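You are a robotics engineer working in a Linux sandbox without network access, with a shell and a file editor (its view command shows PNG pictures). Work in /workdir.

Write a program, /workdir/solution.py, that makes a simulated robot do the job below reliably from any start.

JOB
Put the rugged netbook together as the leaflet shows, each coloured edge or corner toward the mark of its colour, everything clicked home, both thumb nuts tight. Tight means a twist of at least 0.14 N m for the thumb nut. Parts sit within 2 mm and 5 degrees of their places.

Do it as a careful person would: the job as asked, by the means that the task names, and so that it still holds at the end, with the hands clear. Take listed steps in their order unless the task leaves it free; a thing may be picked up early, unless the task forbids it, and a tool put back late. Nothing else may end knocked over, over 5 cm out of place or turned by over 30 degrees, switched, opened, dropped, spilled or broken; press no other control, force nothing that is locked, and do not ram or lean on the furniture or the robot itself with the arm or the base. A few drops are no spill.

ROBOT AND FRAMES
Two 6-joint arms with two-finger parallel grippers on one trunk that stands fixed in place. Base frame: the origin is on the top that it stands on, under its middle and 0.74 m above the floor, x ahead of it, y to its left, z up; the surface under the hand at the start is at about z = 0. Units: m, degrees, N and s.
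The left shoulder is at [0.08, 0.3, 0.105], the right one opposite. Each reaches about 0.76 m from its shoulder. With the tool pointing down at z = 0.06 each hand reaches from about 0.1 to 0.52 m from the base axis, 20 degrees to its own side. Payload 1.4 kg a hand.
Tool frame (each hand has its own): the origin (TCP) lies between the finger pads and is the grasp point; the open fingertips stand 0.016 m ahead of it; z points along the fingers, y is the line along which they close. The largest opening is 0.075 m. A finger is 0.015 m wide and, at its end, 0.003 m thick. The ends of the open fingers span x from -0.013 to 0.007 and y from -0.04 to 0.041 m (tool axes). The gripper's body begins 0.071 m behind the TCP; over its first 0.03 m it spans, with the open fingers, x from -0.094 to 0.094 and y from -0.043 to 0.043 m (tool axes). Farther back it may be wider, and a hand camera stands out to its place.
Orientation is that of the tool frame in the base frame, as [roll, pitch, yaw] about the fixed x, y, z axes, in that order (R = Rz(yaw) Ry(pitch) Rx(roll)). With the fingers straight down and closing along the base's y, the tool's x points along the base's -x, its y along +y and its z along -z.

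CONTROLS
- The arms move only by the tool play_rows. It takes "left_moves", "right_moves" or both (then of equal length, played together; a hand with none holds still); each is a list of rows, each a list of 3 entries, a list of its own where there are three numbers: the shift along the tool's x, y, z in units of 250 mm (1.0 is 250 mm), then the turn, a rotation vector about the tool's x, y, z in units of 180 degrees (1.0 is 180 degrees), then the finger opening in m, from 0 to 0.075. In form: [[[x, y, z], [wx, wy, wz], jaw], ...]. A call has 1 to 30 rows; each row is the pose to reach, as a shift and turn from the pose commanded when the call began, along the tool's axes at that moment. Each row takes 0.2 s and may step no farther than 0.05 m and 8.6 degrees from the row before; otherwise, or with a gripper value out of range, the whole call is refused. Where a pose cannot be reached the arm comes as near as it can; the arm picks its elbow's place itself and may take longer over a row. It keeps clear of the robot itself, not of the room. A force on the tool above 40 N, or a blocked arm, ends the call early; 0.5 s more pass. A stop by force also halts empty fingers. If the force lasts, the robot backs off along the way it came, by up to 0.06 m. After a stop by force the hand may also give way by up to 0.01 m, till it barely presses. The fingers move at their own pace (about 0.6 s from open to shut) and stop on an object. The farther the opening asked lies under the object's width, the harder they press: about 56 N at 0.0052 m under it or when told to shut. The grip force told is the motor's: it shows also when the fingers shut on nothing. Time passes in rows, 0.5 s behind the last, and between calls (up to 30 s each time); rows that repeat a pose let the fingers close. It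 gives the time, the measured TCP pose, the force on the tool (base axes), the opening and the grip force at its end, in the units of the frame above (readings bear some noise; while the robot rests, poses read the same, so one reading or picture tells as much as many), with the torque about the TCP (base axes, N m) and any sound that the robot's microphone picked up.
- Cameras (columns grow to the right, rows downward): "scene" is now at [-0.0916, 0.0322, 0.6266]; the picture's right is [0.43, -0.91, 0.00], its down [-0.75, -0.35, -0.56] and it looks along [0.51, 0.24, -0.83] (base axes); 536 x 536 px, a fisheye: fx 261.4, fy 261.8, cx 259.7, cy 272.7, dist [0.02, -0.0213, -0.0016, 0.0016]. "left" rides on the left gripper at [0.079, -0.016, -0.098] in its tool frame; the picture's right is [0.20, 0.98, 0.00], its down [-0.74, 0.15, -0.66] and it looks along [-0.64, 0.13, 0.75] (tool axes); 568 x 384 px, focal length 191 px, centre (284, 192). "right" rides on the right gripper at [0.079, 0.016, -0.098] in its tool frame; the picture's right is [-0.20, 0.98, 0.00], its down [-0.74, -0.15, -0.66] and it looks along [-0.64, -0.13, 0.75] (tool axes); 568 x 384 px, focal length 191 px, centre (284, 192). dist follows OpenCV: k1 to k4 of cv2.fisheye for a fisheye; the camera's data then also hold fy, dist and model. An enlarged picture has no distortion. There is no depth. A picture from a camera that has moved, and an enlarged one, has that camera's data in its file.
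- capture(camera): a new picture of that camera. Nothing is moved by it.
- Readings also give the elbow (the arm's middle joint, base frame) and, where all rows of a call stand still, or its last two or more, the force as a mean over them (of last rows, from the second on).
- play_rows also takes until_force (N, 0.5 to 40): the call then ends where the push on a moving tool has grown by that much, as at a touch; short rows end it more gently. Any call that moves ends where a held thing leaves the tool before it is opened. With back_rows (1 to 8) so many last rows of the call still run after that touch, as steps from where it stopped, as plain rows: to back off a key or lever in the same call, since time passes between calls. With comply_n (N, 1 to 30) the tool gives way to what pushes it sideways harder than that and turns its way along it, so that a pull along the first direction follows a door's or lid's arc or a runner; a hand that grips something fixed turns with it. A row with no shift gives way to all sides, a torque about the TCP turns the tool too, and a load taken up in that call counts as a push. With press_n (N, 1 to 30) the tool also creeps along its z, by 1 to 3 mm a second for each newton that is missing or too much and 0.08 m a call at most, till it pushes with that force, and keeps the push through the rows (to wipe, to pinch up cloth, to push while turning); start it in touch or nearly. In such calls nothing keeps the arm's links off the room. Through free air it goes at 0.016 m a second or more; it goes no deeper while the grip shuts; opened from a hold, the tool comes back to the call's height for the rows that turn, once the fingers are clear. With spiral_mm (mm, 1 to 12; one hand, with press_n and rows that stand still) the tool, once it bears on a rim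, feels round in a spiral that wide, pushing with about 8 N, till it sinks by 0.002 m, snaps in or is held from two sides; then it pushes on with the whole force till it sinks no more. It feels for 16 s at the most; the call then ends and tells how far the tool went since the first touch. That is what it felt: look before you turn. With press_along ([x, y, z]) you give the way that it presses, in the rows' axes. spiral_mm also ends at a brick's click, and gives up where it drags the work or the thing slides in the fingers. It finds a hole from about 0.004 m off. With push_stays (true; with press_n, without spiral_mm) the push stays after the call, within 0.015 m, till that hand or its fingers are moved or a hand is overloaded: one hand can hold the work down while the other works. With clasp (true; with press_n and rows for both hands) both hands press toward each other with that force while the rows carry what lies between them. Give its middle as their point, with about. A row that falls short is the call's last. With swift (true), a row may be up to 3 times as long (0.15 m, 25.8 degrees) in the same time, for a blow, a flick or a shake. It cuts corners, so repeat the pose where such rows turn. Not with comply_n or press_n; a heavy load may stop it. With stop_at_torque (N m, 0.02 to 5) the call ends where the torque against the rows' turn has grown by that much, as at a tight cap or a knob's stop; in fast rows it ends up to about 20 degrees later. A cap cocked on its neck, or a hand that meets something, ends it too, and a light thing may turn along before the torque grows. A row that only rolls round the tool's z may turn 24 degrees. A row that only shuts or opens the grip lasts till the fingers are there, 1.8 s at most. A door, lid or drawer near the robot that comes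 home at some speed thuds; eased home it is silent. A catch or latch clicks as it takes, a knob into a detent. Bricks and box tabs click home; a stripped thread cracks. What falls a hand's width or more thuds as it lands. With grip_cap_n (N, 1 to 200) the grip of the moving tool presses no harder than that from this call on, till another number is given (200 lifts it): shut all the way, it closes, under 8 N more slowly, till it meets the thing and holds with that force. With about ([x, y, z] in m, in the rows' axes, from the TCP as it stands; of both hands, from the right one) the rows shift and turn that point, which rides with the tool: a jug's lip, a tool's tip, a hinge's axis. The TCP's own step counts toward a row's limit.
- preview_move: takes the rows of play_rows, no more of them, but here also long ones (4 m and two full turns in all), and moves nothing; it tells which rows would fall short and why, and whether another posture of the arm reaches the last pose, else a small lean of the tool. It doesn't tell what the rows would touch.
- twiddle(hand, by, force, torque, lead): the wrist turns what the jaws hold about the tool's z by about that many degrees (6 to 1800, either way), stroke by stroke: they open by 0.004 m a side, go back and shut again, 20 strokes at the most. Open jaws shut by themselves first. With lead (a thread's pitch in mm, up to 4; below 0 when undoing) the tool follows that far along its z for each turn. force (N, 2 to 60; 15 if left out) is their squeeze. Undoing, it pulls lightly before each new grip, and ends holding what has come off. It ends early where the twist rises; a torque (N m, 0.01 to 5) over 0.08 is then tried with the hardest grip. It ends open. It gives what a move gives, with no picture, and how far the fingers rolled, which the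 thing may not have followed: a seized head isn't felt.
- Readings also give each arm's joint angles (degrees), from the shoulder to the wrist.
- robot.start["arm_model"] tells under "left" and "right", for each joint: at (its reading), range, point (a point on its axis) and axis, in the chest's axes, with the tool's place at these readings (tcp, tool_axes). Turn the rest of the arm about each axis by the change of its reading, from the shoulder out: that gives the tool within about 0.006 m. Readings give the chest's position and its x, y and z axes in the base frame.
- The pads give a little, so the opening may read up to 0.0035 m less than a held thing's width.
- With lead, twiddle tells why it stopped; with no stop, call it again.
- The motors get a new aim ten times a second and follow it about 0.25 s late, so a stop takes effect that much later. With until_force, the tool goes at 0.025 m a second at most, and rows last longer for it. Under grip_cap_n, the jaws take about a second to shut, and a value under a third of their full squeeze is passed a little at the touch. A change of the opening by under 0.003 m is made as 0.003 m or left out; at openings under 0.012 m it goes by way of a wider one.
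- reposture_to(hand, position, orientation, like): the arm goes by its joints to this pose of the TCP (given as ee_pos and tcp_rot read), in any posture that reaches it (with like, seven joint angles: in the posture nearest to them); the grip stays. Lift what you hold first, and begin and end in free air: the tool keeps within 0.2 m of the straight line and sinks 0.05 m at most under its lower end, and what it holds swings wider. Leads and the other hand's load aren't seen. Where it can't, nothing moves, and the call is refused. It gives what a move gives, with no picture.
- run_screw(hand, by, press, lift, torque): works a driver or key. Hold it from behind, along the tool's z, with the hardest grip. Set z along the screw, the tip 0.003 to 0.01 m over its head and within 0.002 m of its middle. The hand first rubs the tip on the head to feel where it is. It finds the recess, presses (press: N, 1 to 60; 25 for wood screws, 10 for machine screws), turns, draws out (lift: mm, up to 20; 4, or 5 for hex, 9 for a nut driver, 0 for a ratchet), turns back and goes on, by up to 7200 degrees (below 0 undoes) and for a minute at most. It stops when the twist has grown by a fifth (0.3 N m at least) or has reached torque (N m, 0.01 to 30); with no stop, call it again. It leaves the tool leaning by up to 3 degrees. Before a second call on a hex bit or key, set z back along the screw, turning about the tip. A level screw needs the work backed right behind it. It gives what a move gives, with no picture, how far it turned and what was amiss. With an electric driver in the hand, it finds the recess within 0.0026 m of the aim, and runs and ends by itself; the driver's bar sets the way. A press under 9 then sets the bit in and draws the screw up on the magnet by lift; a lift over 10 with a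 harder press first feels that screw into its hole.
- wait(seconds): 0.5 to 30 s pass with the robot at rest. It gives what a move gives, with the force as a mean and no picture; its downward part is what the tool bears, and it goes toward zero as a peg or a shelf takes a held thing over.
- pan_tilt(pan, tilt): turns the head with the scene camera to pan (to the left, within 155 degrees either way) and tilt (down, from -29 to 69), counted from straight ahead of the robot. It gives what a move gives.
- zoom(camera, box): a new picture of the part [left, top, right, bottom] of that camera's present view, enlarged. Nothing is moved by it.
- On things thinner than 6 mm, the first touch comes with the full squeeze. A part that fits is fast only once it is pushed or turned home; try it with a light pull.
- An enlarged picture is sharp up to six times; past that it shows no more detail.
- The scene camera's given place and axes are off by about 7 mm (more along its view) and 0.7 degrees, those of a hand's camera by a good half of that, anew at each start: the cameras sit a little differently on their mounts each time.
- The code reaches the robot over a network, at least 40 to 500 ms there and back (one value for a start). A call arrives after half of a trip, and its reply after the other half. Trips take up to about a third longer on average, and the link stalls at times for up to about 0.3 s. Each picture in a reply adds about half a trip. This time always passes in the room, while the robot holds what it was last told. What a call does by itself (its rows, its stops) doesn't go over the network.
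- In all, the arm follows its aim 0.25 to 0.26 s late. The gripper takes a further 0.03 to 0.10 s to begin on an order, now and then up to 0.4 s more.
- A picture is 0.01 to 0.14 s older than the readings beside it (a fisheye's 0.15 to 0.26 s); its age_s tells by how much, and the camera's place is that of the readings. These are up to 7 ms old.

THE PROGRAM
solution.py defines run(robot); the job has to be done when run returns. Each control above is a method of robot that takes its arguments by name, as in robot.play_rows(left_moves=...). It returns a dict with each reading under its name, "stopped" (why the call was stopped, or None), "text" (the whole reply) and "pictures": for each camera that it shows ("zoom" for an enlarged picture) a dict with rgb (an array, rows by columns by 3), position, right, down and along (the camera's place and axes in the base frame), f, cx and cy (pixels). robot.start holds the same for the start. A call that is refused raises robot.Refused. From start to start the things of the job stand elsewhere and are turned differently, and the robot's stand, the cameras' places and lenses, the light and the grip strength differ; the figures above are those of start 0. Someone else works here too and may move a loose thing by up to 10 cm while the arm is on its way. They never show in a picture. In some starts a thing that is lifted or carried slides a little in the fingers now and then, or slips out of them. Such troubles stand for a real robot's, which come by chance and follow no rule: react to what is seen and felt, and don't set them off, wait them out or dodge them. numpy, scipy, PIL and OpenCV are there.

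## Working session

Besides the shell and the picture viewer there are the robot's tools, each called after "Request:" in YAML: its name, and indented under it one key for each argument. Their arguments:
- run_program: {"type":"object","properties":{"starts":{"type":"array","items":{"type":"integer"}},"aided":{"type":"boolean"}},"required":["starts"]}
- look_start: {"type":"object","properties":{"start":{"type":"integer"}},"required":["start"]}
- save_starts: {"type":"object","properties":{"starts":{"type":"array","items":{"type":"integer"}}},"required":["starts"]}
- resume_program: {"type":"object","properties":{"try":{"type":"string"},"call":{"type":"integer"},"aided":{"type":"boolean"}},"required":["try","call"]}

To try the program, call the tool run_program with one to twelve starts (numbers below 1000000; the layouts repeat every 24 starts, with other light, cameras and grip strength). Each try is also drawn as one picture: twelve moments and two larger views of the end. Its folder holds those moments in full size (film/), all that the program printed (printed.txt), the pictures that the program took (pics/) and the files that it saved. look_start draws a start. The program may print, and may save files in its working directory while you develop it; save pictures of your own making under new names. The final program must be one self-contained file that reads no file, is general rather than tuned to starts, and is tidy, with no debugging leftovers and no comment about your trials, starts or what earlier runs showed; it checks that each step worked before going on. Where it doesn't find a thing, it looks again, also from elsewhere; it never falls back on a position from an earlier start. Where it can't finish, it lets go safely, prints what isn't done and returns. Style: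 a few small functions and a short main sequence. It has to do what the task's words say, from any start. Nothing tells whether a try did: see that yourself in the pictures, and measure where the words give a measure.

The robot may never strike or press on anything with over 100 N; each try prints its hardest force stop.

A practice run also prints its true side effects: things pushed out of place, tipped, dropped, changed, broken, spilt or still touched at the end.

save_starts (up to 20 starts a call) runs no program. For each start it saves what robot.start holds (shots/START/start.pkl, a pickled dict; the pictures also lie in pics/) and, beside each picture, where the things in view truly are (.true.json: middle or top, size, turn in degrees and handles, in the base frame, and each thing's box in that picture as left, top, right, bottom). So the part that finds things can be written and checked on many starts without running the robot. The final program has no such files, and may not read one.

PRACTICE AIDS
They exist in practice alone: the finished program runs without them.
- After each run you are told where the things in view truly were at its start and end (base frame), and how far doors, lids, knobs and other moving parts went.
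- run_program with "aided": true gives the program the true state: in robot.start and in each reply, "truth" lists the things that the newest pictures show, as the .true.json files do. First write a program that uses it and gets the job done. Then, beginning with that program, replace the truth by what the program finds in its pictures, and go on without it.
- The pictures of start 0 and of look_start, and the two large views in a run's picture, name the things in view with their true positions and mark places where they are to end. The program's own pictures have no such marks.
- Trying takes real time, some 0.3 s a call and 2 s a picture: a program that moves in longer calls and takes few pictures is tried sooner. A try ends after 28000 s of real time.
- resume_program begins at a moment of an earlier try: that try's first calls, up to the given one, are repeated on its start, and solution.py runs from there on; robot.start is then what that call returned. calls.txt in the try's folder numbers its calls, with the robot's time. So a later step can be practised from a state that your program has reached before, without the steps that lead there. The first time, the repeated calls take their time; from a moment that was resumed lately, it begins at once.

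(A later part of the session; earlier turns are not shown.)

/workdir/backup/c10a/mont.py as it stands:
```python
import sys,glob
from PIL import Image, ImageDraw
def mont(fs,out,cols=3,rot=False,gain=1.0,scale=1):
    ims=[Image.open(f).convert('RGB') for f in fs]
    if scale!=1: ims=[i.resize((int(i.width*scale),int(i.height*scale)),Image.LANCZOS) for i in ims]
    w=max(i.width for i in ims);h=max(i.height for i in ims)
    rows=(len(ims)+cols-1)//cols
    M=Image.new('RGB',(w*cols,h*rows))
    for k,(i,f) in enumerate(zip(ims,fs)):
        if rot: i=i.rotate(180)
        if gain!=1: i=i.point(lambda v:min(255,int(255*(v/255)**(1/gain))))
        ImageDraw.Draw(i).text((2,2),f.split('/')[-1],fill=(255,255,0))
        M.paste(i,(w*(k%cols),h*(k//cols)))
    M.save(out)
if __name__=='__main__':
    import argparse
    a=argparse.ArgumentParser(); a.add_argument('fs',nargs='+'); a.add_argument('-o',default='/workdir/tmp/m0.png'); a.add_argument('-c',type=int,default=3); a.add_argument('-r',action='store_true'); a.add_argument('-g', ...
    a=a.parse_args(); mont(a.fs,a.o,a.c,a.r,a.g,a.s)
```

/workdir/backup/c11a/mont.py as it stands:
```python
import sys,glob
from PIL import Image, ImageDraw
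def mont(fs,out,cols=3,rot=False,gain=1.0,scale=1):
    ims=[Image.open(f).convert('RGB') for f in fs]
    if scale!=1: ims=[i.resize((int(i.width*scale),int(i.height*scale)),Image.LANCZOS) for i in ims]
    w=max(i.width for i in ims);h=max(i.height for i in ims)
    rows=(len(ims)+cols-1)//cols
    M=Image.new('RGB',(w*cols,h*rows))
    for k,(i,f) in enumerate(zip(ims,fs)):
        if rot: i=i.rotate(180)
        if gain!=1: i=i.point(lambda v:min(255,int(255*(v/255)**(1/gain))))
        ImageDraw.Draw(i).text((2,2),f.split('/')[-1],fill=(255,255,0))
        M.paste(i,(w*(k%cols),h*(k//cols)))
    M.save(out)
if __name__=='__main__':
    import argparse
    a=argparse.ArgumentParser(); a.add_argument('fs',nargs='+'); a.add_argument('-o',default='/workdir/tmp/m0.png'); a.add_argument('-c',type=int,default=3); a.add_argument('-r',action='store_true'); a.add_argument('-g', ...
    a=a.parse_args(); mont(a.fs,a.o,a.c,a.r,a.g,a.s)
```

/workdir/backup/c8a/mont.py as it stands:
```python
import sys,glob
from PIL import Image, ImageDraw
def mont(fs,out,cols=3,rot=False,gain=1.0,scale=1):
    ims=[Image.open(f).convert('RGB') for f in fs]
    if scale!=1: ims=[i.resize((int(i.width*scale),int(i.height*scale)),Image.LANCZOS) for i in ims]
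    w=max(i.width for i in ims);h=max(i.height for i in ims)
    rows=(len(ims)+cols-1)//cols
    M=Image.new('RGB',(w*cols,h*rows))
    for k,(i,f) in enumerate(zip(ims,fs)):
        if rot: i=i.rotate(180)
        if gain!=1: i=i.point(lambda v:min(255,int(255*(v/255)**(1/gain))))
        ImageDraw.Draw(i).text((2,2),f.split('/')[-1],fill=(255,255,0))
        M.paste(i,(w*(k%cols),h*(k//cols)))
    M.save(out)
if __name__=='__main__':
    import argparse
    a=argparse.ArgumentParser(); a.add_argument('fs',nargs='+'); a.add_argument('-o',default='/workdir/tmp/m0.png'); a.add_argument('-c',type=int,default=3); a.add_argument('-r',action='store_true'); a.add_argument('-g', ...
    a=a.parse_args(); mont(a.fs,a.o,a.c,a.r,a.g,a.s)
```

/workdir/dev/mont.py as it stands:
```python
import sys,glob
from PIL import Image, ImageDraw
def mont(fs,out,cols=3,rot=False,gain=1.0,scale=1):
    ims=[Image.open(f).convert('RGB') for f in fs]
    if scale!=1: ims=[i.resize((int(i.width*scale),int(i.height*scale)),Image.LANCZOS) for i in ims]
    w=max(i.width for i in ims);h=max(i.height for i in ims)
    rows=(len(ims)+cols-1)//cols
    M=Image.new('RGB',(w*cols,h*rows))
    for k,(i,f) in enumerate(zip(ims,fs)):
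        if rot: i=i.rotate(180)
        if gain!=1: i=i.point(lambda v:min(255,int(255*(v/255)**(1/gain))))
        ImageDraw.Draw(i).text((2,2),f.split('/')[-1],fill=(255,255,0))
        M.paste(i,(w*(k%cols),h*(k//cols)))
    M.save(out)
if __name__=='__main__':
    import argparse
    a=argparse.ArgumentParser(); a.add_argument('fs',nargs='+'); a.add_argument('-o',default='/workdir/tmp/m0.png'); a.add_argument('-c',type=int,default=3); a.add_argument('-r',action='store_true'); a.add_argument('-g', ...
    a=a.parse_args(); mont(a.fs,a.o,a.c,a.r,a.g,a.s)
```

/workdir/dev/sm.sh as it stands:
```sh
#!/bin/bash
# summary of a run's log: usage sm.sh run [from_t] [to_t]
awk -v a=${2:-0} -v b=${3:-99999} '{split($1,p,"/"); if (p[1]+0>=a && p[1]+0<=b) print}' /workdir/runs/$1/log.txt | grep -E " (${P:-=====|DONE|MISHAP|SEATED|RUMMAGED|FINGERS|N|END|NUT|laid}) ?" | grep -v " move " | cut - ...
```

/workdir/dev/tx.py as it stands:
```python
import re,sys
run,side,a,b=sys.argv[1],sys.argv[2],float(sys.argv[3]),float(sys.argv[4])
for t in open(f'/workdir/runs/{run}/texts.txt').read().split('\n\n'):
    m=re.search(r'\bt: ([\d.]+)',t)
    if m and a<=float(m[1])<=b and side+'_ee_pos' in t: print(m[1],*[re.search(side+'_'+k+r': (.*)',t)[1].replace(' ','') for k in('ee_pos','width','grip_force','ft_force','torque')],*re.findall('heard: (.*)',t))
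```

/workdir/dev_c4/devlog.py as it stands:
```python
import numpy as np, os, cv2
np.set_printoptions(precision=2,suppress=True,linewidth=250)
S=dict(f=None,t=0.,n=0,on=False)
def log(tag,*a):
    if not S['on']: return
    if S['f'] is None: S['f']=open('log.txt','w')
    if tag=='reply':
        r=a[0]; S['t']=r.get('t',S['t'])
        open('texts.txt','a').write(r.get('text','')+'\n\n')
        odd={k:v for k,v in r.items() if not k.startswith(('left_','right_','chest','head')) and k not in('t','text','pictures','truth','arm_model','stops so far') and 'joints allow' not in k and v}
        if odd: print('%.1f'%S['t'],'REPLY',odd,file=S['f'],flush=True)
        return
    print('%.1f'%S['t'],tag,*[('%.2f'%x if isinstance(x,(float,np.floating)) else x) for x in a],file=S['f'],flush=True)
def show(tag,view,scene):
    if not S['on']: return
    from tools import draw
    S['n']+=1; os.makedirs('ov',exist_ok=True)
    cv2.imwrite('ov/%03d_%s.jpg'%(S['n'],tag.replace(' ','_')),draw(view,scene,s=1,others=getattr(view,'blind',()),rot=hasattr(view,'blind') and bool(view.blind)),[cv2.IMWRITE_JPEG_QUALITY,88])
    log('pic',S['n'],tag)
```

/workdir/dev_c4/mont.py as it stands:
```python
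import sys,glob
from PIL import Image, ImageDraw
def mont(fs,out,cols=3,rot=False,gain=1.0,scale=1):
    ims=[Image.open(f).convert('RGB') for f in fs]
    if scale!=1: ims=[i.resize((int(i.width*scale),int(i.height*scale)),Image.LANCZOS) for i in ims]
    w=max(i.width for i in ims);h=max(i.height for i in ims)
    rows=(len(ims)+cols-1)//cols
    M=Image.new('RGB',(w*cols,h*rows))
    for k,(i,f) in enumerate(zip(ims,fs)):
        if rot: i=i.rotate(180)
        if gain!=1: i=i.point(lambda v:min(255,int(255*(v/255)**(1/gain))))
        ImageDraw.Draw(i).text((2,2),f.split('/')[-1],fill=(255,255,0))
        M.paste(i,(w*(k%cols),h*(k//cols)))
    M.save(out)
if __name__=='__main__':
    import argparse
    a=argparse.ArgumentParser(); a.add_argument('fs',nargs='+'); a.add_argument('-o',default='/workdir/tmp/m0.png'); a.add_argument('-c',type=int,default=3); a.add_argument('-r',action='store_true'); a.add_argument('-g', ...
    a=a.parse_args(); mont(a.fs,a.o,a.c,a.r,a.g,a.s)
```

```bash
cd /workdir/dev; cat > seated.py <<'EOF'
import glob,re,sys,collections
D=collections.defaultdict(list)
for f in sorted(glob.glob('/workdir/runs/0[23][0-9]_start*/log.txt')):
    if int(f.split('/')[3][:3])<int(sys.argv[1]): continue
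    kind=None; cur=[]
    for l in open(f):
        w=l.split()
        if len(w)<2: continue
        if w[1]=='=====':
            kind=w[2]; lean=float(w[-1]); cur=[]; D[kind].append((f.split('/')[3][-2:],lean,cur))
        if w[1]=='SEATED': cur.append('%.1f/%.1f/%.1f'%tuple(map(float,w[3:6])))
        if w[1]=='DONE': cur.append('OK')
        if w[1]=='MISHAP': cur.append('X')
for k,v in D.items():
    print(k, ' | '.join('%s L%.0f %s'%(a,b,' '.join(c)) for a,b,c in v if c and c!=['X'] and c[0]!='X'))
EOF
python3 seated.py 28
```

```text
fan 10 L0 0.4/0.2/7.0 OK | 12 L5 0.4/0.8/7.0 OK | 15 L5 0.2/0.9/7.0 OK | 17 L0 0.8/0.2/7.0 OK | 20 L5 0.5/1.3/7.0 OK | 21 L0 0.7/0.4/7.0 OK | 22 L5 0.5/0.9/7.0 OK | 23 L5 0.2/1.2/7.0 OK
processor 10 L0 1.0/2.7/2.7 OK | 12 L0 0.3/0.2/2.7 OK | 15 L15 1.7/2.0/2.7 1.0/0.2/2.7 OK | 17 L0 1.6/2.9/2.7 1.7/2.5/2.7 1.1/1.9/2.7 OK | 20 L10 0.3/1.4/1.7 OK | 21 L0 0.8/1.4/2.7 OK | 22 L0 0.6/0.9/2.2 OK | 23 L0 0.7/0.5/2.7 OK
heat 10 L0 0.4/-0.8/9.4 OK | 12 L30 1.3/-0.6/9.4 OK | 15 L0 1.0/0.7/9.4 OK | 17 L25 0.8/-0.7/9.4 OK | 20 L30 13.3/8.9/9.4 X | 20 L30 2.4/8.8/9.4 0.3/-0.6/9.4 OK | 21 L5 1.9/8.1/9.4 0.6/0.2/9.4 OK | 22 L0 3.8/10.3/9.4 0.5/0.0/9.4 OK | 23 L0 0.9/-1.0/9.4 OK
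clip 10 L15 1.1/0.2/1.9 OK | 12 L20 2.2/0.3/1.9 1.3/0.0/1.9 X | 12 L5 0.6/0.8/1.9 OK | 15 L0 0.2/0.6/1.9 OK | 20 L10 0.9/0.7/1.9 OK | 21 L0 0.3/1.4/1.9 OK | 22 L0 1.4/1.6/1.9 1.9/1.5/1.4 2.1/1.6/1.4 2.1/1.6/1.4 2.0/1.2/0.9 OK | 23 L20 1.1/0.2/1.9 X | 23 L0 1.0/0.8/1.9 OK
coin 10 L15 1.7/0.3/-1.8 0.8/0.4/-3.8 OK | 12 L15 1.1/0.5/-1.8 OK | 15 L15 2.0/-0.5/2.2 OK | 17 L15 0.5/-0.3/-1.2 OK | 20 L15 1.8/-0.9/-3.8 0.8/-0.6/-3.8 OK | 21 L15 0.3/-0.2/2.2 OK | 22 L15 1.6/0.4/-1.8 1.3/0.1/-3.2 OK | 23 L20 0.3/0.3/1.2 OK
wireless 10 L5 1.5/1.3/-1.3 1.6/1.3/-1.3 1.7/1.2/-1.8 0.8/1.0/-1.8 OK | 12 L5 0.7/0.4/0.7 OK | 15 L5 1.0/2.3/0.7 0.8/0.6/0.7 OK | 17 L10 0.8/0.4/0.7 OK | 20 L10 0.5/-0.3/0.7 OK | 21 L5 0.4/-0.1/0.7 OK | 22 L0 0.6/0.1/0.7 OK | 23 L10 0.6/0.3/0.7 OK
memory 10 L5 0.4/0.2/1.5 OK | 10 L15 0.5/1.1/1.5 OK | 12 L0 0.6/0.0/1.5 OK | 12 L10 0.5/0.7/1.5 OK | 15 L0 0.8/0.6/1.0 OK | 15 L0 0.8/0.8/0.5 OK | 17 L0 0.7/-0.3/0.5 OK | 17 L20 1.7/0.5/1.0 1.4/1.3/1.0 OK | 20 L0 0.8/0.9/1.5 OK | 20 L0 0.2/0.2/1.5 OK | 21 L5 0.2/0.2/1.5 OK | 21 L5 0.3/3.0/1.5 1.6/3.3/1.5 0.7/3.1/1.5 0.6/3.0/1.5 2.4/2.4/1.5 0.6/3.3/1.5 X | 21 L0 0.3/0.1/0.5 OK | 22 L0 0.3/0.5/1.5 OK | 22 L15 1.9/1.9/1.5 1.4/1.3/1.5 OK | 23 L5 0.4/-0.4/0.5 OK | 23 L15 1.1/-0.4/0.5 OK
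speaker 10 L0 0.5/-0.6/8.0 OK | 10 L30 0.8/2.1/8.0 OK | 12 L20 6.0/8.0/8.0 5.8/8.2/8.0 0.0/-0.5/8.0 OK | 12 L10 1.3/-1.0/8.0 OK | 15 L0 0.6/-0.2/8.0 OK | 15 L0 1.0/7.8/8.0 0.7/-0.0/8.0 OK | 17 L25 0.5/0.8/8.0 OK | 17 L5 0.9/-0.2/8.0 OK | 20 L20 0.4/0.7/8.0 OK | 20 L10 0.3/0.8/8.0 OK | 21 L20 1.1/-0.9/8.0 OK | 21 L0 0.3/-0.1/8.0 OK | 22 L10 0.1/0.1/8.0 OK | 22 L20 0.5/5.9/8.0 X | 23 L10 0.2/-0.7/8.0 OK | 23 L5 1.4/6.9/8.0 1.4/-1.3/8.0 OK
inlet 10 L5 0.4/0.7/3.2 OK | 12 L0 0.3/0.2/4.7 OK X X X X X X X X | 15 L15 0.3/1.0/4.7 OK | 17 L10 0.3/0.3/4.7 OK | 20 L0 0.4/0.7/4.7 OK | 21 L20 0.8/0.4/2.7 OK | 22 L0 0.1/0.6/2.7 OK | 23 L0 0.5/1.4/3.2 OK
disk 10 L0 0.9/0.5/4.7 OK | 15 L0 0.9/1.0/4.7 OK X X X X X X X X | 17 L0 0.8/1.0/4.7 OK | 20 L0 0.8/1.2/4.7 OK | 21 L5 0.5/0.5/4.7 OK | 22 L0 0.7/1.4/4.7 OK | 23 L0 0.7/1.1/4.7 OK
cover 10 L0 1.0/0.5/10.0 OK | 12 L0 1.5/1.7/10.0 OK | 17 L0 1.4/0.6/10.0 OK | 20 L0 0.8/-0.3/10.0 OK | 21 L0 1.5/1.1/10.0 OK | 22 L0 1.2/0.3/10.0 OK | 23 L0 0.5/0.2/10.0 OK
nut 10 L5 0.4/0.7/4.0 X X X X OK | 10 L0 0.8/1.6/4.0 X OK | 12 L0 0.9/1.0/4.0 X OK | 12 L5 2.2/3.8/4.0 1.8/3.5/4.0 0.4/3.4/4.0 0.3/3.6/4.0 1.5/3.9/4.0 3.2/3.9/4.0 X | 12 L0 0.7/0.6/4.0 OK | 15 L0 0.9/0.1/4.0 OK | 15 L0 0.9/2.6/4.0 0.6/2.2/4.0 0.5/2.1/4.0 0.3/1.9/4.0 OK | 17 L0 0.1/0.5/4.0 OK | 17 L5 1.1/1.2/4.0 OK | 20 L15 0.2/1.1/4.0 OK | 20 L0 1.1/0.5/4.0 OK | 21 L0 2.5/4.6/4.0 0.6/0.7/4.0 OK | 21 L0 0.6/1.7/4.0 OK | 22 L15 0.5/0.8/4.0 OK | 22 L15 1.5/1.7/4.0 X | 22 L0 1.4/1.0/4.0 OK | 23 L15 3.2/4.5/4.0 4.0/4.7/4.0 1.0/0.4/4.0 OK | 23 L30 1.2/3.8/4.0 1.1/3.1/4.0 1.8/0.0/4.0 OK
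battery 10 L0 1.3/4.3/12.8 OK | 12 L0 0.9/7.6/12.8 X | 15 L0 1.9/0.5/12.8 OK | 17 L0 0.7/1.7/12.8 OK | 20 L0 1.5/1.7/12.8 OK | 21 L5 1.1/0.6/12.8 X X | 21 L5 1.6/-1.2/12.3 OK | 22 L0 1.4/-0.7/12.8 OK | 23 L0 0.9/1.2/9.8 X | 23 L0 1.9/2.1/12.3 OK
foot 10 L5 0.7/-0.3/3.1 OK | 10 L5 2.2/1.6/3.1 2.1/1.6/3.1 2.1/1.4/3.1 2.0/1.4/3.1 2.0/1.4/3.1 2.1/1.6/3.1 X | 10 L0 0.9/0.3/3.1 OK | 10 L0 0.4/1.6/3.1 0.4/1.3/2.6 0.4/1.2/2.6 0.2/1.5/2.6 0.3/1.5/2.6 0.3/1.6/2.6 X | 10 L5 0.3/-0.5/3.1 OK | 10 L40 1.9/0.8/3.1 OK | 12 L10 0.3/0.8/3.1 OK | 12 L0 1.1/1.1/3.1 OK | 12 L0 0.5/-0.3/3.1 OK | 12 L5 0.8/1.3/3.1 0.6/1.4/3.1 0.4/1.1/3.1 OK | 15 L0 0.8/-0.9/3.1 OK | 15 L0 0.2/0.0/3.1 OK | 15 L15 0.4/-0.7/3.1 OK | 15 L15 0.5/-0.9/3.1 OK | 17 L10 0.6/0.1/3.1 OK | 17 L15 0.5/0.7/3.1 OK | 17 L40 1.1/0.1/3.1 OK X X X X X X X X | 20 L5 0.5/0.5/3.1 OK | 20 L0 0.6/0.3/3.1 OK | 20 L0 0.7/1.3/3.1 X X | 20 L0 0.8/0.1/3.1 OK | 20 L30 1.0/0.9/3.1 OK | 21 L0 1.2/-0.8/3.1 OK | 21 L0 1.8/1.9/3.1 1.4/-0.7/3.1 OK | 21 L0 1.6/0.1/3.1 OK | 21 L0 1.3/-1.4/3.1 OK | 22 L5 0.5/-0.1/3.1 OK | 22 L0 0.4/0.5/3.1 OK | 22 L5 1.2/0.6/2.1 1.1/0.4/2.1 OK | 22 L30 0.2/1.2/3.1 OK | 23 L20 0.2/-0.0/3.1 OK | 23 L25 0.8/1.4/3.1 OK | 23 L35 1.5/0.8/3.1 OK | 23 L40 1.0/0.8/3.1 OK
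```

```bash
cd /workdir/dev; grep -n -i "reach" ../runs/029_start21/texts.txt | cut -c1-420 | head -3; awk '{split($1,p,"/"); if ((p[1]+0>=530 && p[1]+0<=542)||(p[1]+0>=812 && p[1]+0<=819)) print}' ../runs/029_start21/log.txt | grep -E " (move|align|MISHAP) " | cut -c1-200; grep -E "^ *[0-9]+" ../runs/029_start21/calls.txt | awk '$0 ~ /53[5-9]\./' | cut -c1-200 | head; awk '{split($1,p,"/"); if (p[1]+0>=2960 && p[1]+0<=3080) print}' ../runs/029_start22/log.txt | grep -E " (move|MISHAP|NUT|STROKE|TW|inspect|SEATED) " | cut -c1-200 | tail -32; grep -i "reach" ../runs/029_start22/texts.txt | cut -c1-420 | head -3
```

```text
4361:right hand out of reach, approached as far as the arm can: row 6 (row 6: the arm would meet the robot's body; short by 0.004 m and 0.0 degrees)
4538:right hand out of reach, approached as far as the arm can: row 5 (row 5: the arm would meet the robot's body; short by 0.004 m and 0.0 degrees)
6264:right hand out of reach, approached as far as the arm can: row 1 (row 1: the arm would meet the robot's body; short by 0.004 m and 1.0 degrees)
535/1003 move right 1 [-16.66, -6.55, 114.81, -96.99, -3.0, 3.94] [-60.54, -39.05, 53.55, -5.18, -0.61, 104.4] [-0.03, 0.12, -0.07, -0.19, 0.51, 0.48] [-1.0, 1.0, 1.0, -1.0, -1.0, -1.0] [0.4, 1.23, 0.
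538/1008 MISHAP the right arm was stopped: right hand out of reach, approached as far as the arm can
541/1012 move right 0 [-16.25, -7.21, 111.86, -92.18, -2.75, 3.37] [0.0, -2.16, -5.32, 7.38, 0.0, 0.0] [-0.09, -0.38, -0.13, 0.11, 0.02, -0.01] [0.0, -1.0, -1.0, 1.0, 0.0, 0.0] [0.4, 1.23, 0.94, 0.84,
812/1444 move right 1 [7.68, -0.66, 117.35, -99.42, -2.4, 0.56] [-0.26, 2.75, 3.26, -5.91, 0.0, 0.35] [-0.09, 0.11, -0.3, 0.28, 0.05, 0.06] [-1.0, 1.0, 1.0, -1.0, 0.0, 1.0] [0.4, 1.4, 1.0, 1.01, 0.87,
812/1444 align 0 [ 8.42  0.71  0.    0.64 -5.14 -0.03] above 9.82
813/1446 move right 1 [7.78, -3.81, 118.91, -102.15, -2.45, 0.5] [0.0, -3.04, 1.26, -2.45, 0.0, 0.0] [-0.0, -0.87, 0.65, -0.71, 0.05, 0.09] [0.0, -1.0, 1.0, -1.0, 0.0, 0.0] [0.41, 1.41, 0.96, 0.96, 0.
813/1446 align 1 [ 1.15 -0.14  0.    0.23 -1.42  0.04] above 9.62
815/1448 move right 0 [7.78, 1.38, 118.26, -101.44, -2.5, 0.41] [0.0, 4.32, 0.0, 0.0, 0.0, 0.0] [-0.14, 0.48, 0.07, -0.13, -0.06, -0.05] [0.0, 1.0, 0.0, 0.0, 0.0, 0.0] [0.41, 1.45, 1.0, 1.0, 0.87, 0.7
817/1450 move right 1 [7.92, 0.9, 118.75, -102.03, -2.45, 0.46] [0.0, 0.0, 0.56, -0.72, 0.0, 0.0] [-0.06, 0.08, 0.39, -0.44, 0.01, -0.04] [0.0, 0.0, 1.0, -1.0, 0.0, 0.0] [0.41, 1.45, 1.0, 1.0, 0.87, 0
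818/1452 MISHAP the right arm was stopped: right hand out of reach, approached as far as the arm can
251 535.0 s zoom
252 537.0 s play_rows
253 537.9 s reposture_to
254 539.2 s play_rows
769 1535.4 s play_rows
770 1537.4 s play_rows
771 1538.9 s play_rows
1204 2539.9 s play_rows
2964/5322 move left 0 [-26.07, 18.99, 83.02, -104.24, 0.17, 77.13] [0.31, 4.95, -6.58, 0.62, 0.0, -34.85] [-0.29, -0.44, 0.15, -0.9, 0.06, -2.45] [1.0, 1.0, -1.0, 1.0, 0.0, -1.0] [0.44, 1.33, 0.92, 0.
2964/5322 TW 0.49 18.10 33.50 -1.64
2968/5326 move left 0 [-25.85, 18.6, 78.78, -98.61, 0.1, 78.84] [0.0, -0.85, -3.96, 4.61, 0.0, 0.0] [0.07, -0.39, 0.11, -0.4, -0.1, 0.03] [0.0, -1.0, -1.0, 1.0, 0.0, 0.0] [0.44, 1.33, 0.92, 0.96, 0.99
2968/5328 inspect nut 1.00 [ 0.12 -0.34  0.39  0.11  0.32  0.  ]
2968/5328 NUT 2 0.36 0.39
2976/5336 move left 1 [-10.05, 11.52, 80.13, -91.65, -0.0, 0.05] [15.86, -7.56, 1.59, 6.62, -0.19, -78.71] [0.15, 0.49, -0.44, -0.06, -0.0, 0.15] [1.0, -1.0, -1.0, 1.0, 1.0, -1.0] [0.44, 1.33, 0.92, 0
2979/5339 move left 0 [0.0, -40.0, 85.0, -135.0, 0.0, 0.0] [10.2, -51.03, 4.44, -43.41, 0.0, 0.1] [-0.15, 1.29, -0.16, -0.24, -0.25, -0.13] [1.0, -1.0, 1.0, -1.0, 0.0, 1.0] [0.44, 1.33, 0.92, 0.96, 0.
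2989/5348 move right 1 [48.43, -8.84, 120.98, -95.86, -7.57, 24.68] [38.54, -20.0, 39.23, -1.86, -8.58, 24.17] [-0.28, -0.16, -0.17, 0.09, -0.07, 0.31] [1.0, 1.0, 1.0, -1.0, 1.0, -1.0] [0.4, 1.21, 0.8
2991/5351 move right 1 [46.77, -7.42, 124.35, -100.85, -7.96, 26.31] [-1.89, 1.09, 3.33, -4.73, -0.37, 1.86] [-0.09, -0.21, 0.04, -0.29, 0.46, -0.85] [-1.0, 1.0, 1.0, -1.0, -1.0, 1.0] [0.4, 1.21, 0.85
2993/5353 MISHAP the right arm was stopped: right hand out of reach, approached as far as the arm can
2997/5356 move right 0 [46.66, -11.01, 118.7, -91.05, -8.5, 27.25] [0.0, -2.66, -5.2, 7.89, 0.0, 0.0] [-0.13, -0.45, -0.25, 0.07, 0.06, -0.06] [0.0, -1.0, -1.0, 1.0, 0.0, 0.0] [0.41, 1.17, 0.86, 0.78,
3006/5366 move right 1 [10.0, 11.56, 80.1, -91.66, 0.0, 0.0] [-36.79, 22.12, -38.85, -0.54, 8.56, -27.31] [-0.03, 0.47, -0.51, -0.05, 0.1, -0.27] [-1.0, -1.0, -1.0, 1.0, 1.0, -1.0] [0.41, 1.17, 0.86, 
3009/5368 move right 0 [0.0, -40.0, 85.0, -135.0, 0.0, 0.0] [-10.03, -51.09, 4.39, -43.4, 0.1, -0.27] [-0.24, 0.61, -0.38, -0.62, -0.26, 0.05] [-1.0, -1.0, 1.0, -1.0, 1.0, -1.0] [0.41, 1.17, 0.86, 0.7
3023/5386 move right 1 [9.55, -9.18, 120.77, -95.39, 5.36, -24.92] [-0.32, -20.45, 39.17, -1.32, 4.56, -24.85] [-0.3, -0.23, 0.25, -0.17, 0.08, 0.31] [-1.0, 1.0, 1.0, -1.0, -1.0, 1.0] [0.41, 1.17, 0.8
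3026/5389 move right 1 [9.9, -8.1, 124.94, -100.67, 5.46, -25.22] [0.0, 0.9, 4.33, -5.49, 0.24, 0.0] [-0.11, 0.16, 0.05, -0.25, 0.11, 0.09] [0.0, 1.0, 1.0, -1.0, 1.0, 0.0] [0.41, 1.17, 0.86, 0.78, 1.0
3028/5391 move right 1 [9.91, -13.87, 127.2, -104.77, 5.46, -25.31] [-0.11, -5.61, 2.3, -4.34, 0.11, 0.0] [0.19, 0.35, -0.0, -0.18, 0.04, -0.08] [-1.0, -1.0, 1.0, -1.0, 1.0, 0.0] [0.41, 1.19, 0.87, 0.
3030/5393 move right 0 [9.72, -6.73, 127.2, -104.58, 5.42, -25.23] [0.0, 7.49, 0.0, 0.0, 0.0, 0.0] [0.08, -0.31, 0.25, -0.53, -0.06, 0.06] [0.0, 1.0, 0.0, 0.0, 0.0, 0.0] [0.4, 1.15, 0.87, 0.84, 1.06, 
3032/5394 move right 1 [9.63, -6.42, 127.44, -104.68, 5.49, -25.29] [0.0, 0.0, 0.49, -0.63, 0.0, 0.0] [-0.02, 0.11, -0.05, 0.11, 0.06, -0.03] [0.0, 0.0, 1.0, -1.0, 0.0, 0.0] [0.4, 1.15, 0.87, 0.84, 1.
3035/5397 move right 0 [9.69, -8.96, 124.38, -99.23, 5.44, -25.29] [0.0, -2.42, -3.12, 5.57, 0.0, 0.0] [-0.09, -0.32, -0.1, -0.13, 0.03, 0.01] [0.0, -1.0, -1.0, 1.0, 0.0, 0.0] [0.4, 1.15, 0.87, 0.84, 
3043/5409 move right 1 [57.17, 34.12, 59.5, -94.72, 13.67, -101.66] [47.38, 42.76, -64.98, 4.38, 8.27, -76.35] [-0.35, 0.2, -1.06, 0.22, 0.27, 0.44] [1.0, 1.0, -1.0, 1.0, -1.0, -1.0] [0.4, 1.15, 0.87,
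3046/5415 move right 1 [56.75, 33.91, 62.88, -98.71, 15.02, -101.14] [-0.81, 0.0, 2.3, -3.85, 1.49, 0.91] [-0.07, 0.05, 0.02, 0.01, 0.23, 0.02] [-1.0, 0.0, 1.0, -1.0, 1.0, 1.0] [0.4, 1.15, 0.87, 0.84,
3049/5420 move right 1 [56.88, 33.89, 62.94, -98.76, 14.7, -101.36] [0.0, 0.0, 0.0, 0.0, -0.27, -0.19] [-0.07, -0.0, 0.1, -0.08, 0.09, 0.11] [0.0, 0.0, 0.0, 0.0, -1.0, -1.0] [0.41, 1.15, 0.87, 0.84, 1
3050/5422 move right 0 [56.95, 35.12, 62.84, -98.68, 14.61, -101.47] [0.0, 1.23, 0.0, 0.0, 0.0, 0.0] [0.05, 0.21, 0.02, 0.03, -0.09, -0.0] [0.0, 1.0, 0.0, 0.0, 0.0, 0.0] [0.41, 1.14, 0.87, 0.83, 1.07,
3053/5430 SEATED 0 1.53 1.73 4.00
3057/5435 move right 0 [57.06, 35.01, 59.16, -94.72, 14.98, -101.54] [0.0, -0.38, -3.68, 4.15, 0.0, 0.0] [0.05, -0.12, -0.24, -0.26, -0.04, -0.13] [0.0, -1.0, -1.0, 1.0, 0.0, 0.0] [0.41, 1.14, 0.87, 0
3057/5435 STROKE left 238
3065/5442 move right 1 [10.06, 11.56, 80.1, -91.66, -0.0, -0.06] [-46.96, -23.57, 20.7, 2.81, -15.02, 101.35] [-0.21, 0.16, 0.06, -0.22, -0.2, 0.11] [-1.0, -1.0, -1.0, 1.0, 1.0, 1.0] [0.41, 1.14, 0.87
3068/5444 move right 0 [0.0, -40.0, 85.0, -135.0, 0.0, 0.0] [-10.27, -51.4, 4.96, -43.56, -0.2, 0.17] [0.68, 0.82, 0.41, -1.23, 1.32, -0.2] [-1.0, -1.0, 1.0, -1.0, -1.0, 1.0] [0.41, 1.14, 0.87, 0.83, 
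3077/5452 move left 1 [-42.07, -10.34, 109.83, -101.82, 0.59, 107.03] [-32.35, -21.46, 28.29, -7.66, 0.87, 106.31] [-0.31, 0.13, 0.3, -0.47, -0.09, 0.49] [1.0, -1.0, 1.0, 1.0, 1.0, -1.0] [0.44, 1.33, 
3077/5453 inspect nut 1.00 [ 2.25 -3.6  -0.65  0.58  0.3  -0.  ]
3077/5454 NUT 0 4.24 3.35
3077/5454 MISHAP the nut isn't on its stud
right hand out of reach, approached as far as the arm can: row 2 (row 2: the arm would meet the robot's body; short by 0.003 m and 2.0 degrees)
```

```bash
cd /workdir/dev; P="=====|MISHAP|gripped|tipped|touch|sunk|eased|forced|wiggled|SEATED|CHECK|PUSHED|pressed|push|misfit|DONE|RUMMAGED|pic" W=125 ./sm.sh 029_start21 2600 2990; echo; P="=====|MISHAP|gripped|tipped|touch|sunk|eased|forced|wiggled|SEATED|CHECK|PUSHED|pressed|push|misfit|DONE|pic" W=125 ./sm.sh 029_start23 2200 2460
```

```text
2618/5403 pic 124 inspect
2618/5403 misfit [-0.21 -0.    0.2   0.16 -0.18 -0.  ]
2618/5403 DONE nut 5
2618/5403 ===== battery left 47.40 strain 1.56 4.62 lean 5.00
2626/5411 pic 125 locate
2636/5417 gripped [-0.42 -1.01 -0.66 -0.51 -0.26  0.11] 47.70 47.40 55.50
2643/5429 pic 126 held
2653/5448 pic 127 held
2665/5469 tipped [-4.9   3.09  0.57  1.04  2.79  0.18] [-3.08, 2.73, -2.85]
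2667/5472 tipped [ 1.19  0.75 -0.82  0.12  2.7  -0.06] [-6.76, 10.92, -4.74]
2669/5475 tipped [ 0.34  0.83 -6.45  0.16  2.07 -0.06] [7.46, -6.71, 0.46]
2670/5477 tipped [ 0.26  1.78 -6.98  0.42  0.74  0.05] [7.37, -6.78, 1.26]
2672/5479 tipped [-0.93  1.14 -7.13  0.54  0.43  0.06] [7.79, -8.25, 0.96]
2672/5479 touch 5.65 depth 12.80
2674/5483 sunk 5.09
2675/5486 pressed 6.00 [-1.67, 0.82, 3.88] False [400.61   4.56  44.52]
2676/5488 eased 4.59
2678/5492 pressed 10.00 [-1.6, 1.23, 7.16] False [400.06   3.81  39.27]
2679/5497 pressed 15.00 [0.82, -0.72, 15.11] False [399.55   3.39  38.27]
2680/5503 forced -0.07
2680/5505 pic 128 held
2680/5505 misfit [ 0.66  0.71 -0.83  0.7   2.29 -0.22]
2680/5505 SEATED 0 1.10 0.63 12.80
2685/5516 push left 2.12 25.76 15.00
2685/5521 pic 129 inspect
2685/5521 misfit [ 0.91  0.28  3.9   0.42  2.26 -0.35]
2685/5521 CHECK battery 1.16 5.31 2.30 True
2694/5531 MISHAP the left arm was stopped: stopped in row 6 (left hand): the held thing left the tool; the commanded pose is 
2707/5547 push left 1.67 26.11 -60.00
2726/5566 pic 130 inspect
2726/5566 misfit [ 1.2   7.64  5.61  5.04  2.65 -0.39]
2726/5566 CHECK battery 7.97 9.09 5.69 False
2726/5566 MISHAP the battery doesn't lie in its seat
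2750/5597 ===== battery right 47.40 strain 3.44 5.85 lean 5.00
2764/5610 pic 131 inspect
2776/5622 gripped [ 1.09 -0.26 -0.13 -0.01 -0.02  0.02] 47.30 47.40 55.20
2778/5626 MISHAP the right arm was stopped: stopped in row 5 (right hand): the held thing left the tool; the commanded pose i
2806/5680 RUMMAGED battery 1.29 [408.22   1.8   19.64] -88.55 11.34
2806/5680 pic 132 rummage
2806/5682 ===== battery left 47.40 strain 11.97 1.38 lean 0.00
2836/5707 pic 133 inspect
2864/5763 gripped [-1.73  0.08  9.25  0.8  -1.83  0.47] 0.00 47.40 42.50
2864/5763 MISHAP the fingers didn't close on the battery as they should
2877/5787 MISHAP no way is found to bring the battery to its seat
2901/5832 RUMMAGED battery 1.35 [409.51   3.42  17.4 ] -88.70 0.78
2901/5832 pic 134 rummage
2901/5833 ===== battery right 47.40 strain 11.13 1.88 lean 10.00
2937/5867 pic 135 inspect
2949/5879 gripped [ 0.09  0.63  0.91 -0.13 -0.07  0.01] 47.70 47.40 55.10
2971/5915 ===== battery right 47.40 strain 1.50 11.78 lean 5.00
2975/5920 pic 136 locate
2984/5928 gripped [-1.16  0.2  -0.75 -0.15  0.11 -0.09] 47.70 47.40 55.00

2244/4751 pic 116 inspect
2244/4751 misfit [ 0.25 -0.14 -0.13 -0.06  0.02 -0.  ]
2244/4751 DONE nut 5
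2244/4751 ===== battery left 47.40 strain 1.50 2.86 lean 0.00
2254/4765 pic 117 locate
2257/4769 pic 118 locate
2268/4779 gripped [-1.09  0.34 -2.07 -0.1   0.69 -0.09] 47.80 47.40 55.50
2276/4788 pic 119 held
2279/4793 pic 120 held
2285/4803 tipped [-6.52  2.18 -1.76  0.16  4.08  0.04] [0.07, 0.0, -0.5]
2287/4806 tipped [ 0.41  0.24 -1.47 -0.5   3.    0.04] [-4.87, 6.08, -3.36]
2289/4808 tipped [ 0.62  0.52 -3.95 -0.66  1.24 -0.14] [4.31, 0.55, -1.21]
2290/4811 tipped [ 0.39  0.82 -6.82 -0.2   0.03 -0.2 ] [5.46, 0.48, -0.3]
2292/4813 tipped [-0.65 -0.06 -7.26  0.01  0.11  0.01] [6.4, -1.47, 0.09]
2292/4813 touch 2.54 depth 9.80
2293/4816 sunk 1.84
2295/4818 pressed 6.00 [-1.9, 0.8, 3.83] False [403.6  143.69  41.15]
2296/4821 eased 0.92
2296/4823 pic 121 held
2296/4823 misfit [-0.71 -0.37  1.06  0.1   0.25  0.11]
2296/4823 SEATED 0 0.86 1.22 9.80
2301/4831 push left 1.59 32.38 180.00
2301/4838 pic 122 inspect
2301/4838 misfit [-1.82  6.08  8.8   0.08  1.1  -1.66]
2301/4838 CHECK battery 7.36 9.48 1.10 False
2301/4838 MISHAP the battery doesn't lie in its seat
2321/4857 ===== battery left 47.40 strain 5.36 6.23 lean 0.00
2336/4873 pic 123 inspect
2353/4887 gripped [ 3.85 -2.4   5.95  0.33 -1.02  0.34] 0.00 47.40 29.90
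2353/4887 MISHAP the fingers didn't close on the battery as they should
2367/4909 ===== battery left 47.40 strain 11.95 1.40 lean 0.00
2384/4926 pic 124 inspect
2399/4938 gripped [ 0.12 -1.65 -0.21 -0.05  0.24 -0.36] 47.40 47.40 56.20
2422/4969 ===== battery left 47.40 strain 1.40 12.73 lean 0.00
2426/4974 pic 125 locate
2435/4981 gripped [-1.17 -0.97 -1.69 -0.02  0.09 -0.22] 47.60 47.40 56.10
2442/4992 pic 126 held
2446/4999 pic 127 held
2450/5006 tipped [-4.75  3.59 -3.73  0.28  3.95  0.25] [0.55, 0.36, -0.85]
2451/5009 tipped [ 1.3   0.2  -4.55 -0.56  3.29  0.07] [-5.15, 6.13, -4.58]
2452/5012 tipped [ 1.45  1.33 -7.28 -0.42  1.49  0.1 ] [5.3, -2.21, -1.69]
2454/5016 tipped [ 0.6   2.2  -8.63  0.06  0.57  0.06] [5.62, -2.74, -0.85]
2455/5019 tipped [-1.08  0.31 -7.82  0.37  0.35 -0.05] [6.68, -4.93, -0.35]
2455/5019 touch 4.49 depth 12.30
2457/5023 sunk 2.97
2458/5026 pressed 6.00 [-1.98, 0.85, 3.56] False [404.04 144.31  41.24]
2459/5031 eased 1.22
2459/5033 pic 128 held
2459/5033 misfit [-0.22  1.77  1.54  0.4   0.79 -0.21]
2459/5033 SEATED 0 1.91 2.08 12.30
```

```bash
cd /workdir/dev; O=../runs/029_start21/ov; Q=../runs/029_start23/ov; python3 mont.py $O/12[89]_* $O/130_* $Q/12[123]_* -c 2 -g 1.4 && echo ok; awk '{split($1,p,"/"); if ((p[1]+0>=2296 && p[1]+0<=2302)) print}' ../runs/029_start23/log.txt | cut -c1-190;  python3 tx.py 029_start23 left 2294 2302 | cut -c1-150; awk '{split($1,p,"/"); if ((p[1]+0>=2685 && p[1]+0<=2696)) print}' ../runs/029_start21/log.txt | cut -c1-190; python3 tx.py 029_start21 left 2680 2698 | cut -c1-150
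```

```text
ok
2296/4821 eased 0.92
2296/4822 register 0.93 [-0.04  0.43 -0.06 -0.03 -0.03 -0.02]
2296/4822 regauge 0.99 [-0.06 -0.04 -0.06  0.    0.03  0.01]
2296/4823 pic 121 held
2296/4823 misfit [-0.71 -0.37  1.06  0.1   0.25  0.11]
2296/4823 SEATED 0 0.86 1.22 9.80
2301/4830 move left 0 [-17.73, 20.76, 77.52, -96.59, 0.17, 104.84] [0.0, -0.75, -3.58, 4.32, 0.0, 0.0] [-0.07, -0.35, 0.04, -0.24, -0.06, -0.04] [0.0, -1.0, -1.0, 1.0, 0.0, 0.0] [0.44, 1.19,
2301/4831 push left 1.59 32.38 180.00
2301/4833 register 0.99 [-0.38 -0.35  0.51 -0.02  0.06  0.05]
2301/4838 askew 0.38 0.67 [-1.82  6.08  3.8   0.08  1.1  -1.66]
2301/4838 inspect battery 0.67 [-1.82  6.08  3.8   0.08  1.1  -1.66]
2301/4838 pic 122 inspect
2301/4838 misfit [-1.82  6.08  8.8   0.08  1.1  -1.66]
2301/4838 CHECK battery 7.36 9.48 1.10 False
2301/4838 MISHAP the battery doesn't lie in its seat
2295.0 [0.3963,0.1495,0.0545] 0.0478 56.2 [-2.4,-0.1,3.8] [0.05,0.04,0.01]
2296.0 [0.3966,0.1492,0.0548] 0.0478 56.5 [-1.4,-0.7,-2.4] [0.02,0.07,0.03]
2298.6 [0.3969,0.1482,0.0551] 0.0666 0.1 [0.2,0.4,-0.6] [0.06,-0.03,-0.02]
2300.8 [0.3965,0.149,0.0731] 0.0666 0.1 [-1.3,0.4,-2.5] [0.02,-0.06,0.04]
2685/5515 move left 0 [-45.41, 49.44, 30.94, -85.78, 0.09, -43.97] [0.0, 0.88, -5.45, 4.55, 0.0, 0.0] [-0.04, -1.38, -0.35, 0.14, -0.12, 0.01] [0.0, 1.0, -1.0, 1.0, 0.0, 0.0] [0.42, 1.27, 0.
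2685/5516 push left 2.12 25.76 15.00
2685/5518 register 0.73 [-0.09  0.01 -0.1   0.01  0.13  0.1 ]
2685/5521 askew 0.74 0.74 [ 0.92  0.31 -1.11  0.52  2.27 -0.35]
2685/5521 inspect battery 0.74 [ 0.91  0.28 -1.1   0.42  2.26 -0.35]
2685/5521 pic 129 inspect
2685/5521 misfit [ 0.91  0.28  3.9   0.42  2.26 -0.35]
2685/5521 CHECK battery 1.16 5.31 2.30 True
2691/5527 align 0 [-1.03 -2.17  0.   -6.95 -1.29 15.31] above 5.96
2693.4 REPLY {'stopped': 'stopped in row 6 (left hand): the held thing left the tool; the commanded pose is now the measured one', 'stopped in row 6 (left hand)': 'the held thing left the to
2694/5531 MISHAP the left arm was stopped: stopped in row 6 (left hand): the held thing left the tool; the commanded pose is now the measured one
2680.4 [0.3976,-0.0054,0.0582] 0.0477 54.7 [-0.1,0.7,-0.7] [-0.04,0.14,0.04]
2682.9 [0.4049,-0.006,0.0597] 0.0666 0.1 [-3.0,3.7,-3.8] [-0.04,-0.14,-0.03]
2685.0 [0.4045,-0.0046,0.0646] 0.0666 0.1 [-3.8,3.7,-2.4] [-0.02,-0.03,0.03]
2691.4 [0.3992,-0.0033,0.065] 0.0473 54.7 [-4.6,4.0,0.1] [0.01,-0.01,-0.02]
2693.4 [0.4015,-0.004,0.0736] 0.0 39.5 [0.7,0.2,-0.4] [-0.01,-0.04,0.01]
2694.3 [0.4013,-0.004,0.0791] 0.0 38.9 [-2.8,2.6,-2.8] [-0.02,-0.06,-0.01]
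2695.5 [0.401,-0.0033,0.0804] 0.008 0.0 [-0.8,0.6,-0.5] [-0.01,-0.02,0.02]
2697.6 [0.4007,-0.0037,0.1068] 0.008 0.0 [-6.6,7.1,-3.2] [-0.05,-0.08,-0.03]
```

View /workdir/tmp/m0.png

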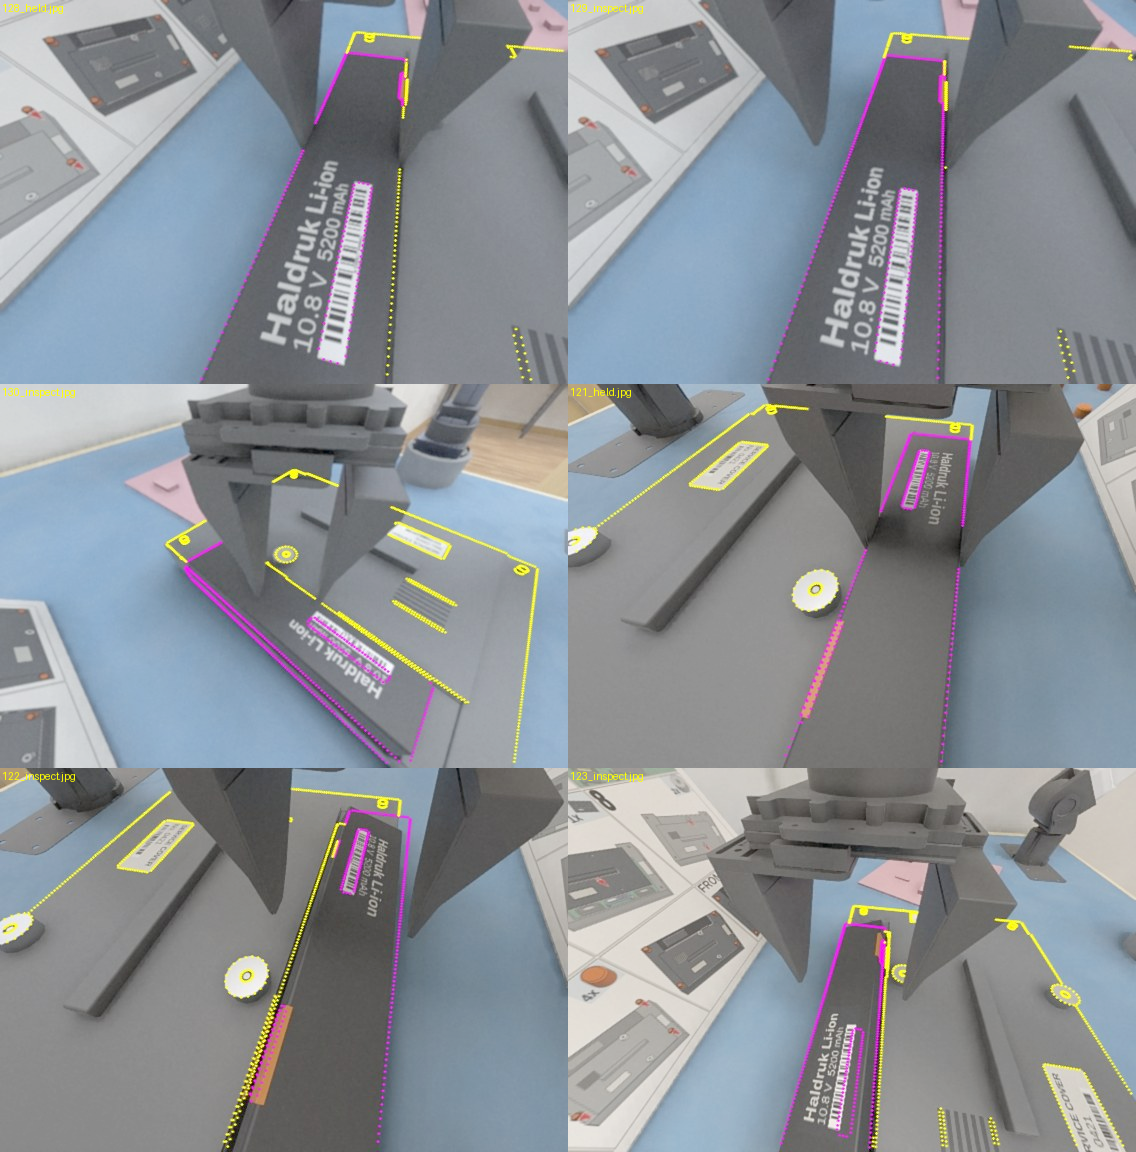

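```bash
cd /workdir/dev; sed -n 1,200p devlog.py | grep -n "def show" -A16; grep -n "^def best_fit" -A22 vis.py; cat t_bat.py | head -20
```

```text
31:def show(tag,view,scene):
32-    if not S['on']: return
33-    from tools import draw
34-    S['n']+=1; os.makedirs('ov',exist_ok=True)
35-    cv2.imwrite('ov/%03d_%s.jpg'%(S['n'],tag.replace(' ','_')),draw(view,scene,s=1,others=getattr(view,'blind',()),rot=hasattr(view,'blind') and bool(view.blind)),[cv2.IMWRITE_JPEG_QUALITY,88])
36-    import pickle, shapes
37-    names={id(v):k for k,v in shapes.SHAPES.items()}
38-    pickle.dump(dict(n=S['n'],t=S['t'],tag=tag,f=view.f,centre=view.centre,told=view.told,place=view.place,truth=S.get('truth'),scene=[(names.get(id(s),len(s.blocks)),p) for s,p in scene],blind=[(s.corners[:,1].max(),p) for s,p in view.blind]),open('meta.pkl','ab'))
39-    log('pic',S['n'],tag)
40-U=[1e3,1e3,1e3,57.3,57.3,57.3]
263:def best_fit(view, shape, guess, doubt, others, reaches, tries, enough=0.85):
264-    """Fits from the guess and then, till enough edges are found, from other poses within the doubt."""
265-    steps, fits = np.random.default_rng(0).uniform(-1.5, 1.5, (tries, 6)) * doubt, []
266-    for step in [np.zeros(6), *steps]:
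267-        found = fit(view, shape, guess, doubt, others, reaches, nudge(guess, step))
268-        fits.append((found[1] - 0.02 * np.linalg.norm(between(guess, found[0]) / doubt), found))
269-        if found[1] > enough:
270-            break
271-    return max(fits, key=lambda pair: pair[0])[1]
272-
273-
274-# ---------------------------------------------------------------- searching for a shape on the bench
275-
276-BLUE, PINK, UNKNOWN = (68, 95, 122), (160, 115, 121), (np.nan,) * 3
277-
278-
279-def tones(rgb):
280-    """Two measures of hue and one of brightness, all zero for the blue bench mat."""
281-    red, green, blue = np.moveaxis(np.log((np.asarray(rgb, np.float32) + 8) / (np.array(BLUE, np.float32) + 8)), -1, 0)
282-    return np.stack([red - green, blue - green, 0.1 * (red + 2 * green + blue)], -1)
283-
284-
285-def near_hue(found, colour, width):
from main import *
from tools import draw
import json
from PIL import Image
def pic(path):
    d=json.load(open(path[:-4]+'.json')); d['rgb']=np.array(Image.open(path).convert('RGB')); return d
d=pic('/workdir/runs/021_start8/pics/241_zoom.png'); print({k:v for k,v in d.items() if k!='rgb'})
N=flat(.2891,.14958,.0235,-89.94); ims=[]
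for name in ('241_zoom','254_left'):
    v=View(pic(f'/workdir/runs/021_start8/pics/{name}.png')); v.blind=[]
    best=max((fit([v],NETBOOK,inv(v.told)@N,spread(15,4),reaches=(10,8,6,4,2,1,1),start=inv(v.told)@N@flat(x,y,z)) for x,y,z in product((-.012,0,.012),repeat=3)),key=lambda f:f[1])
    net=best[0]; print(best[1])
    seat=net@SEATS[15].place
    fits=[fit([v],SHAPES['battery'],seat,spread(15,(20,5,5)),reaches=(4,3,2,1,.6),start=seat@pose((0,y,z),turn([np.radians(t),0,0]))) for y,z,t in product((0,.004),(0,.003,.006,.009),(0,-7,-14,-21))]
    fits.sort(key=lambda f:-f[1])
    for f in fits[:3]: print(f[1],between(seat,f[0])*U)
    ims.append(draw(v,[(SHAPES['battery'],fits[0][0]),(NETBOOK,net)],s=1.5 and 2))
cv2.imwrite('/workdir/tmp/m0.png',cv2.resize(np.hstack(ims),None,fx=.8,fy=.8))
```

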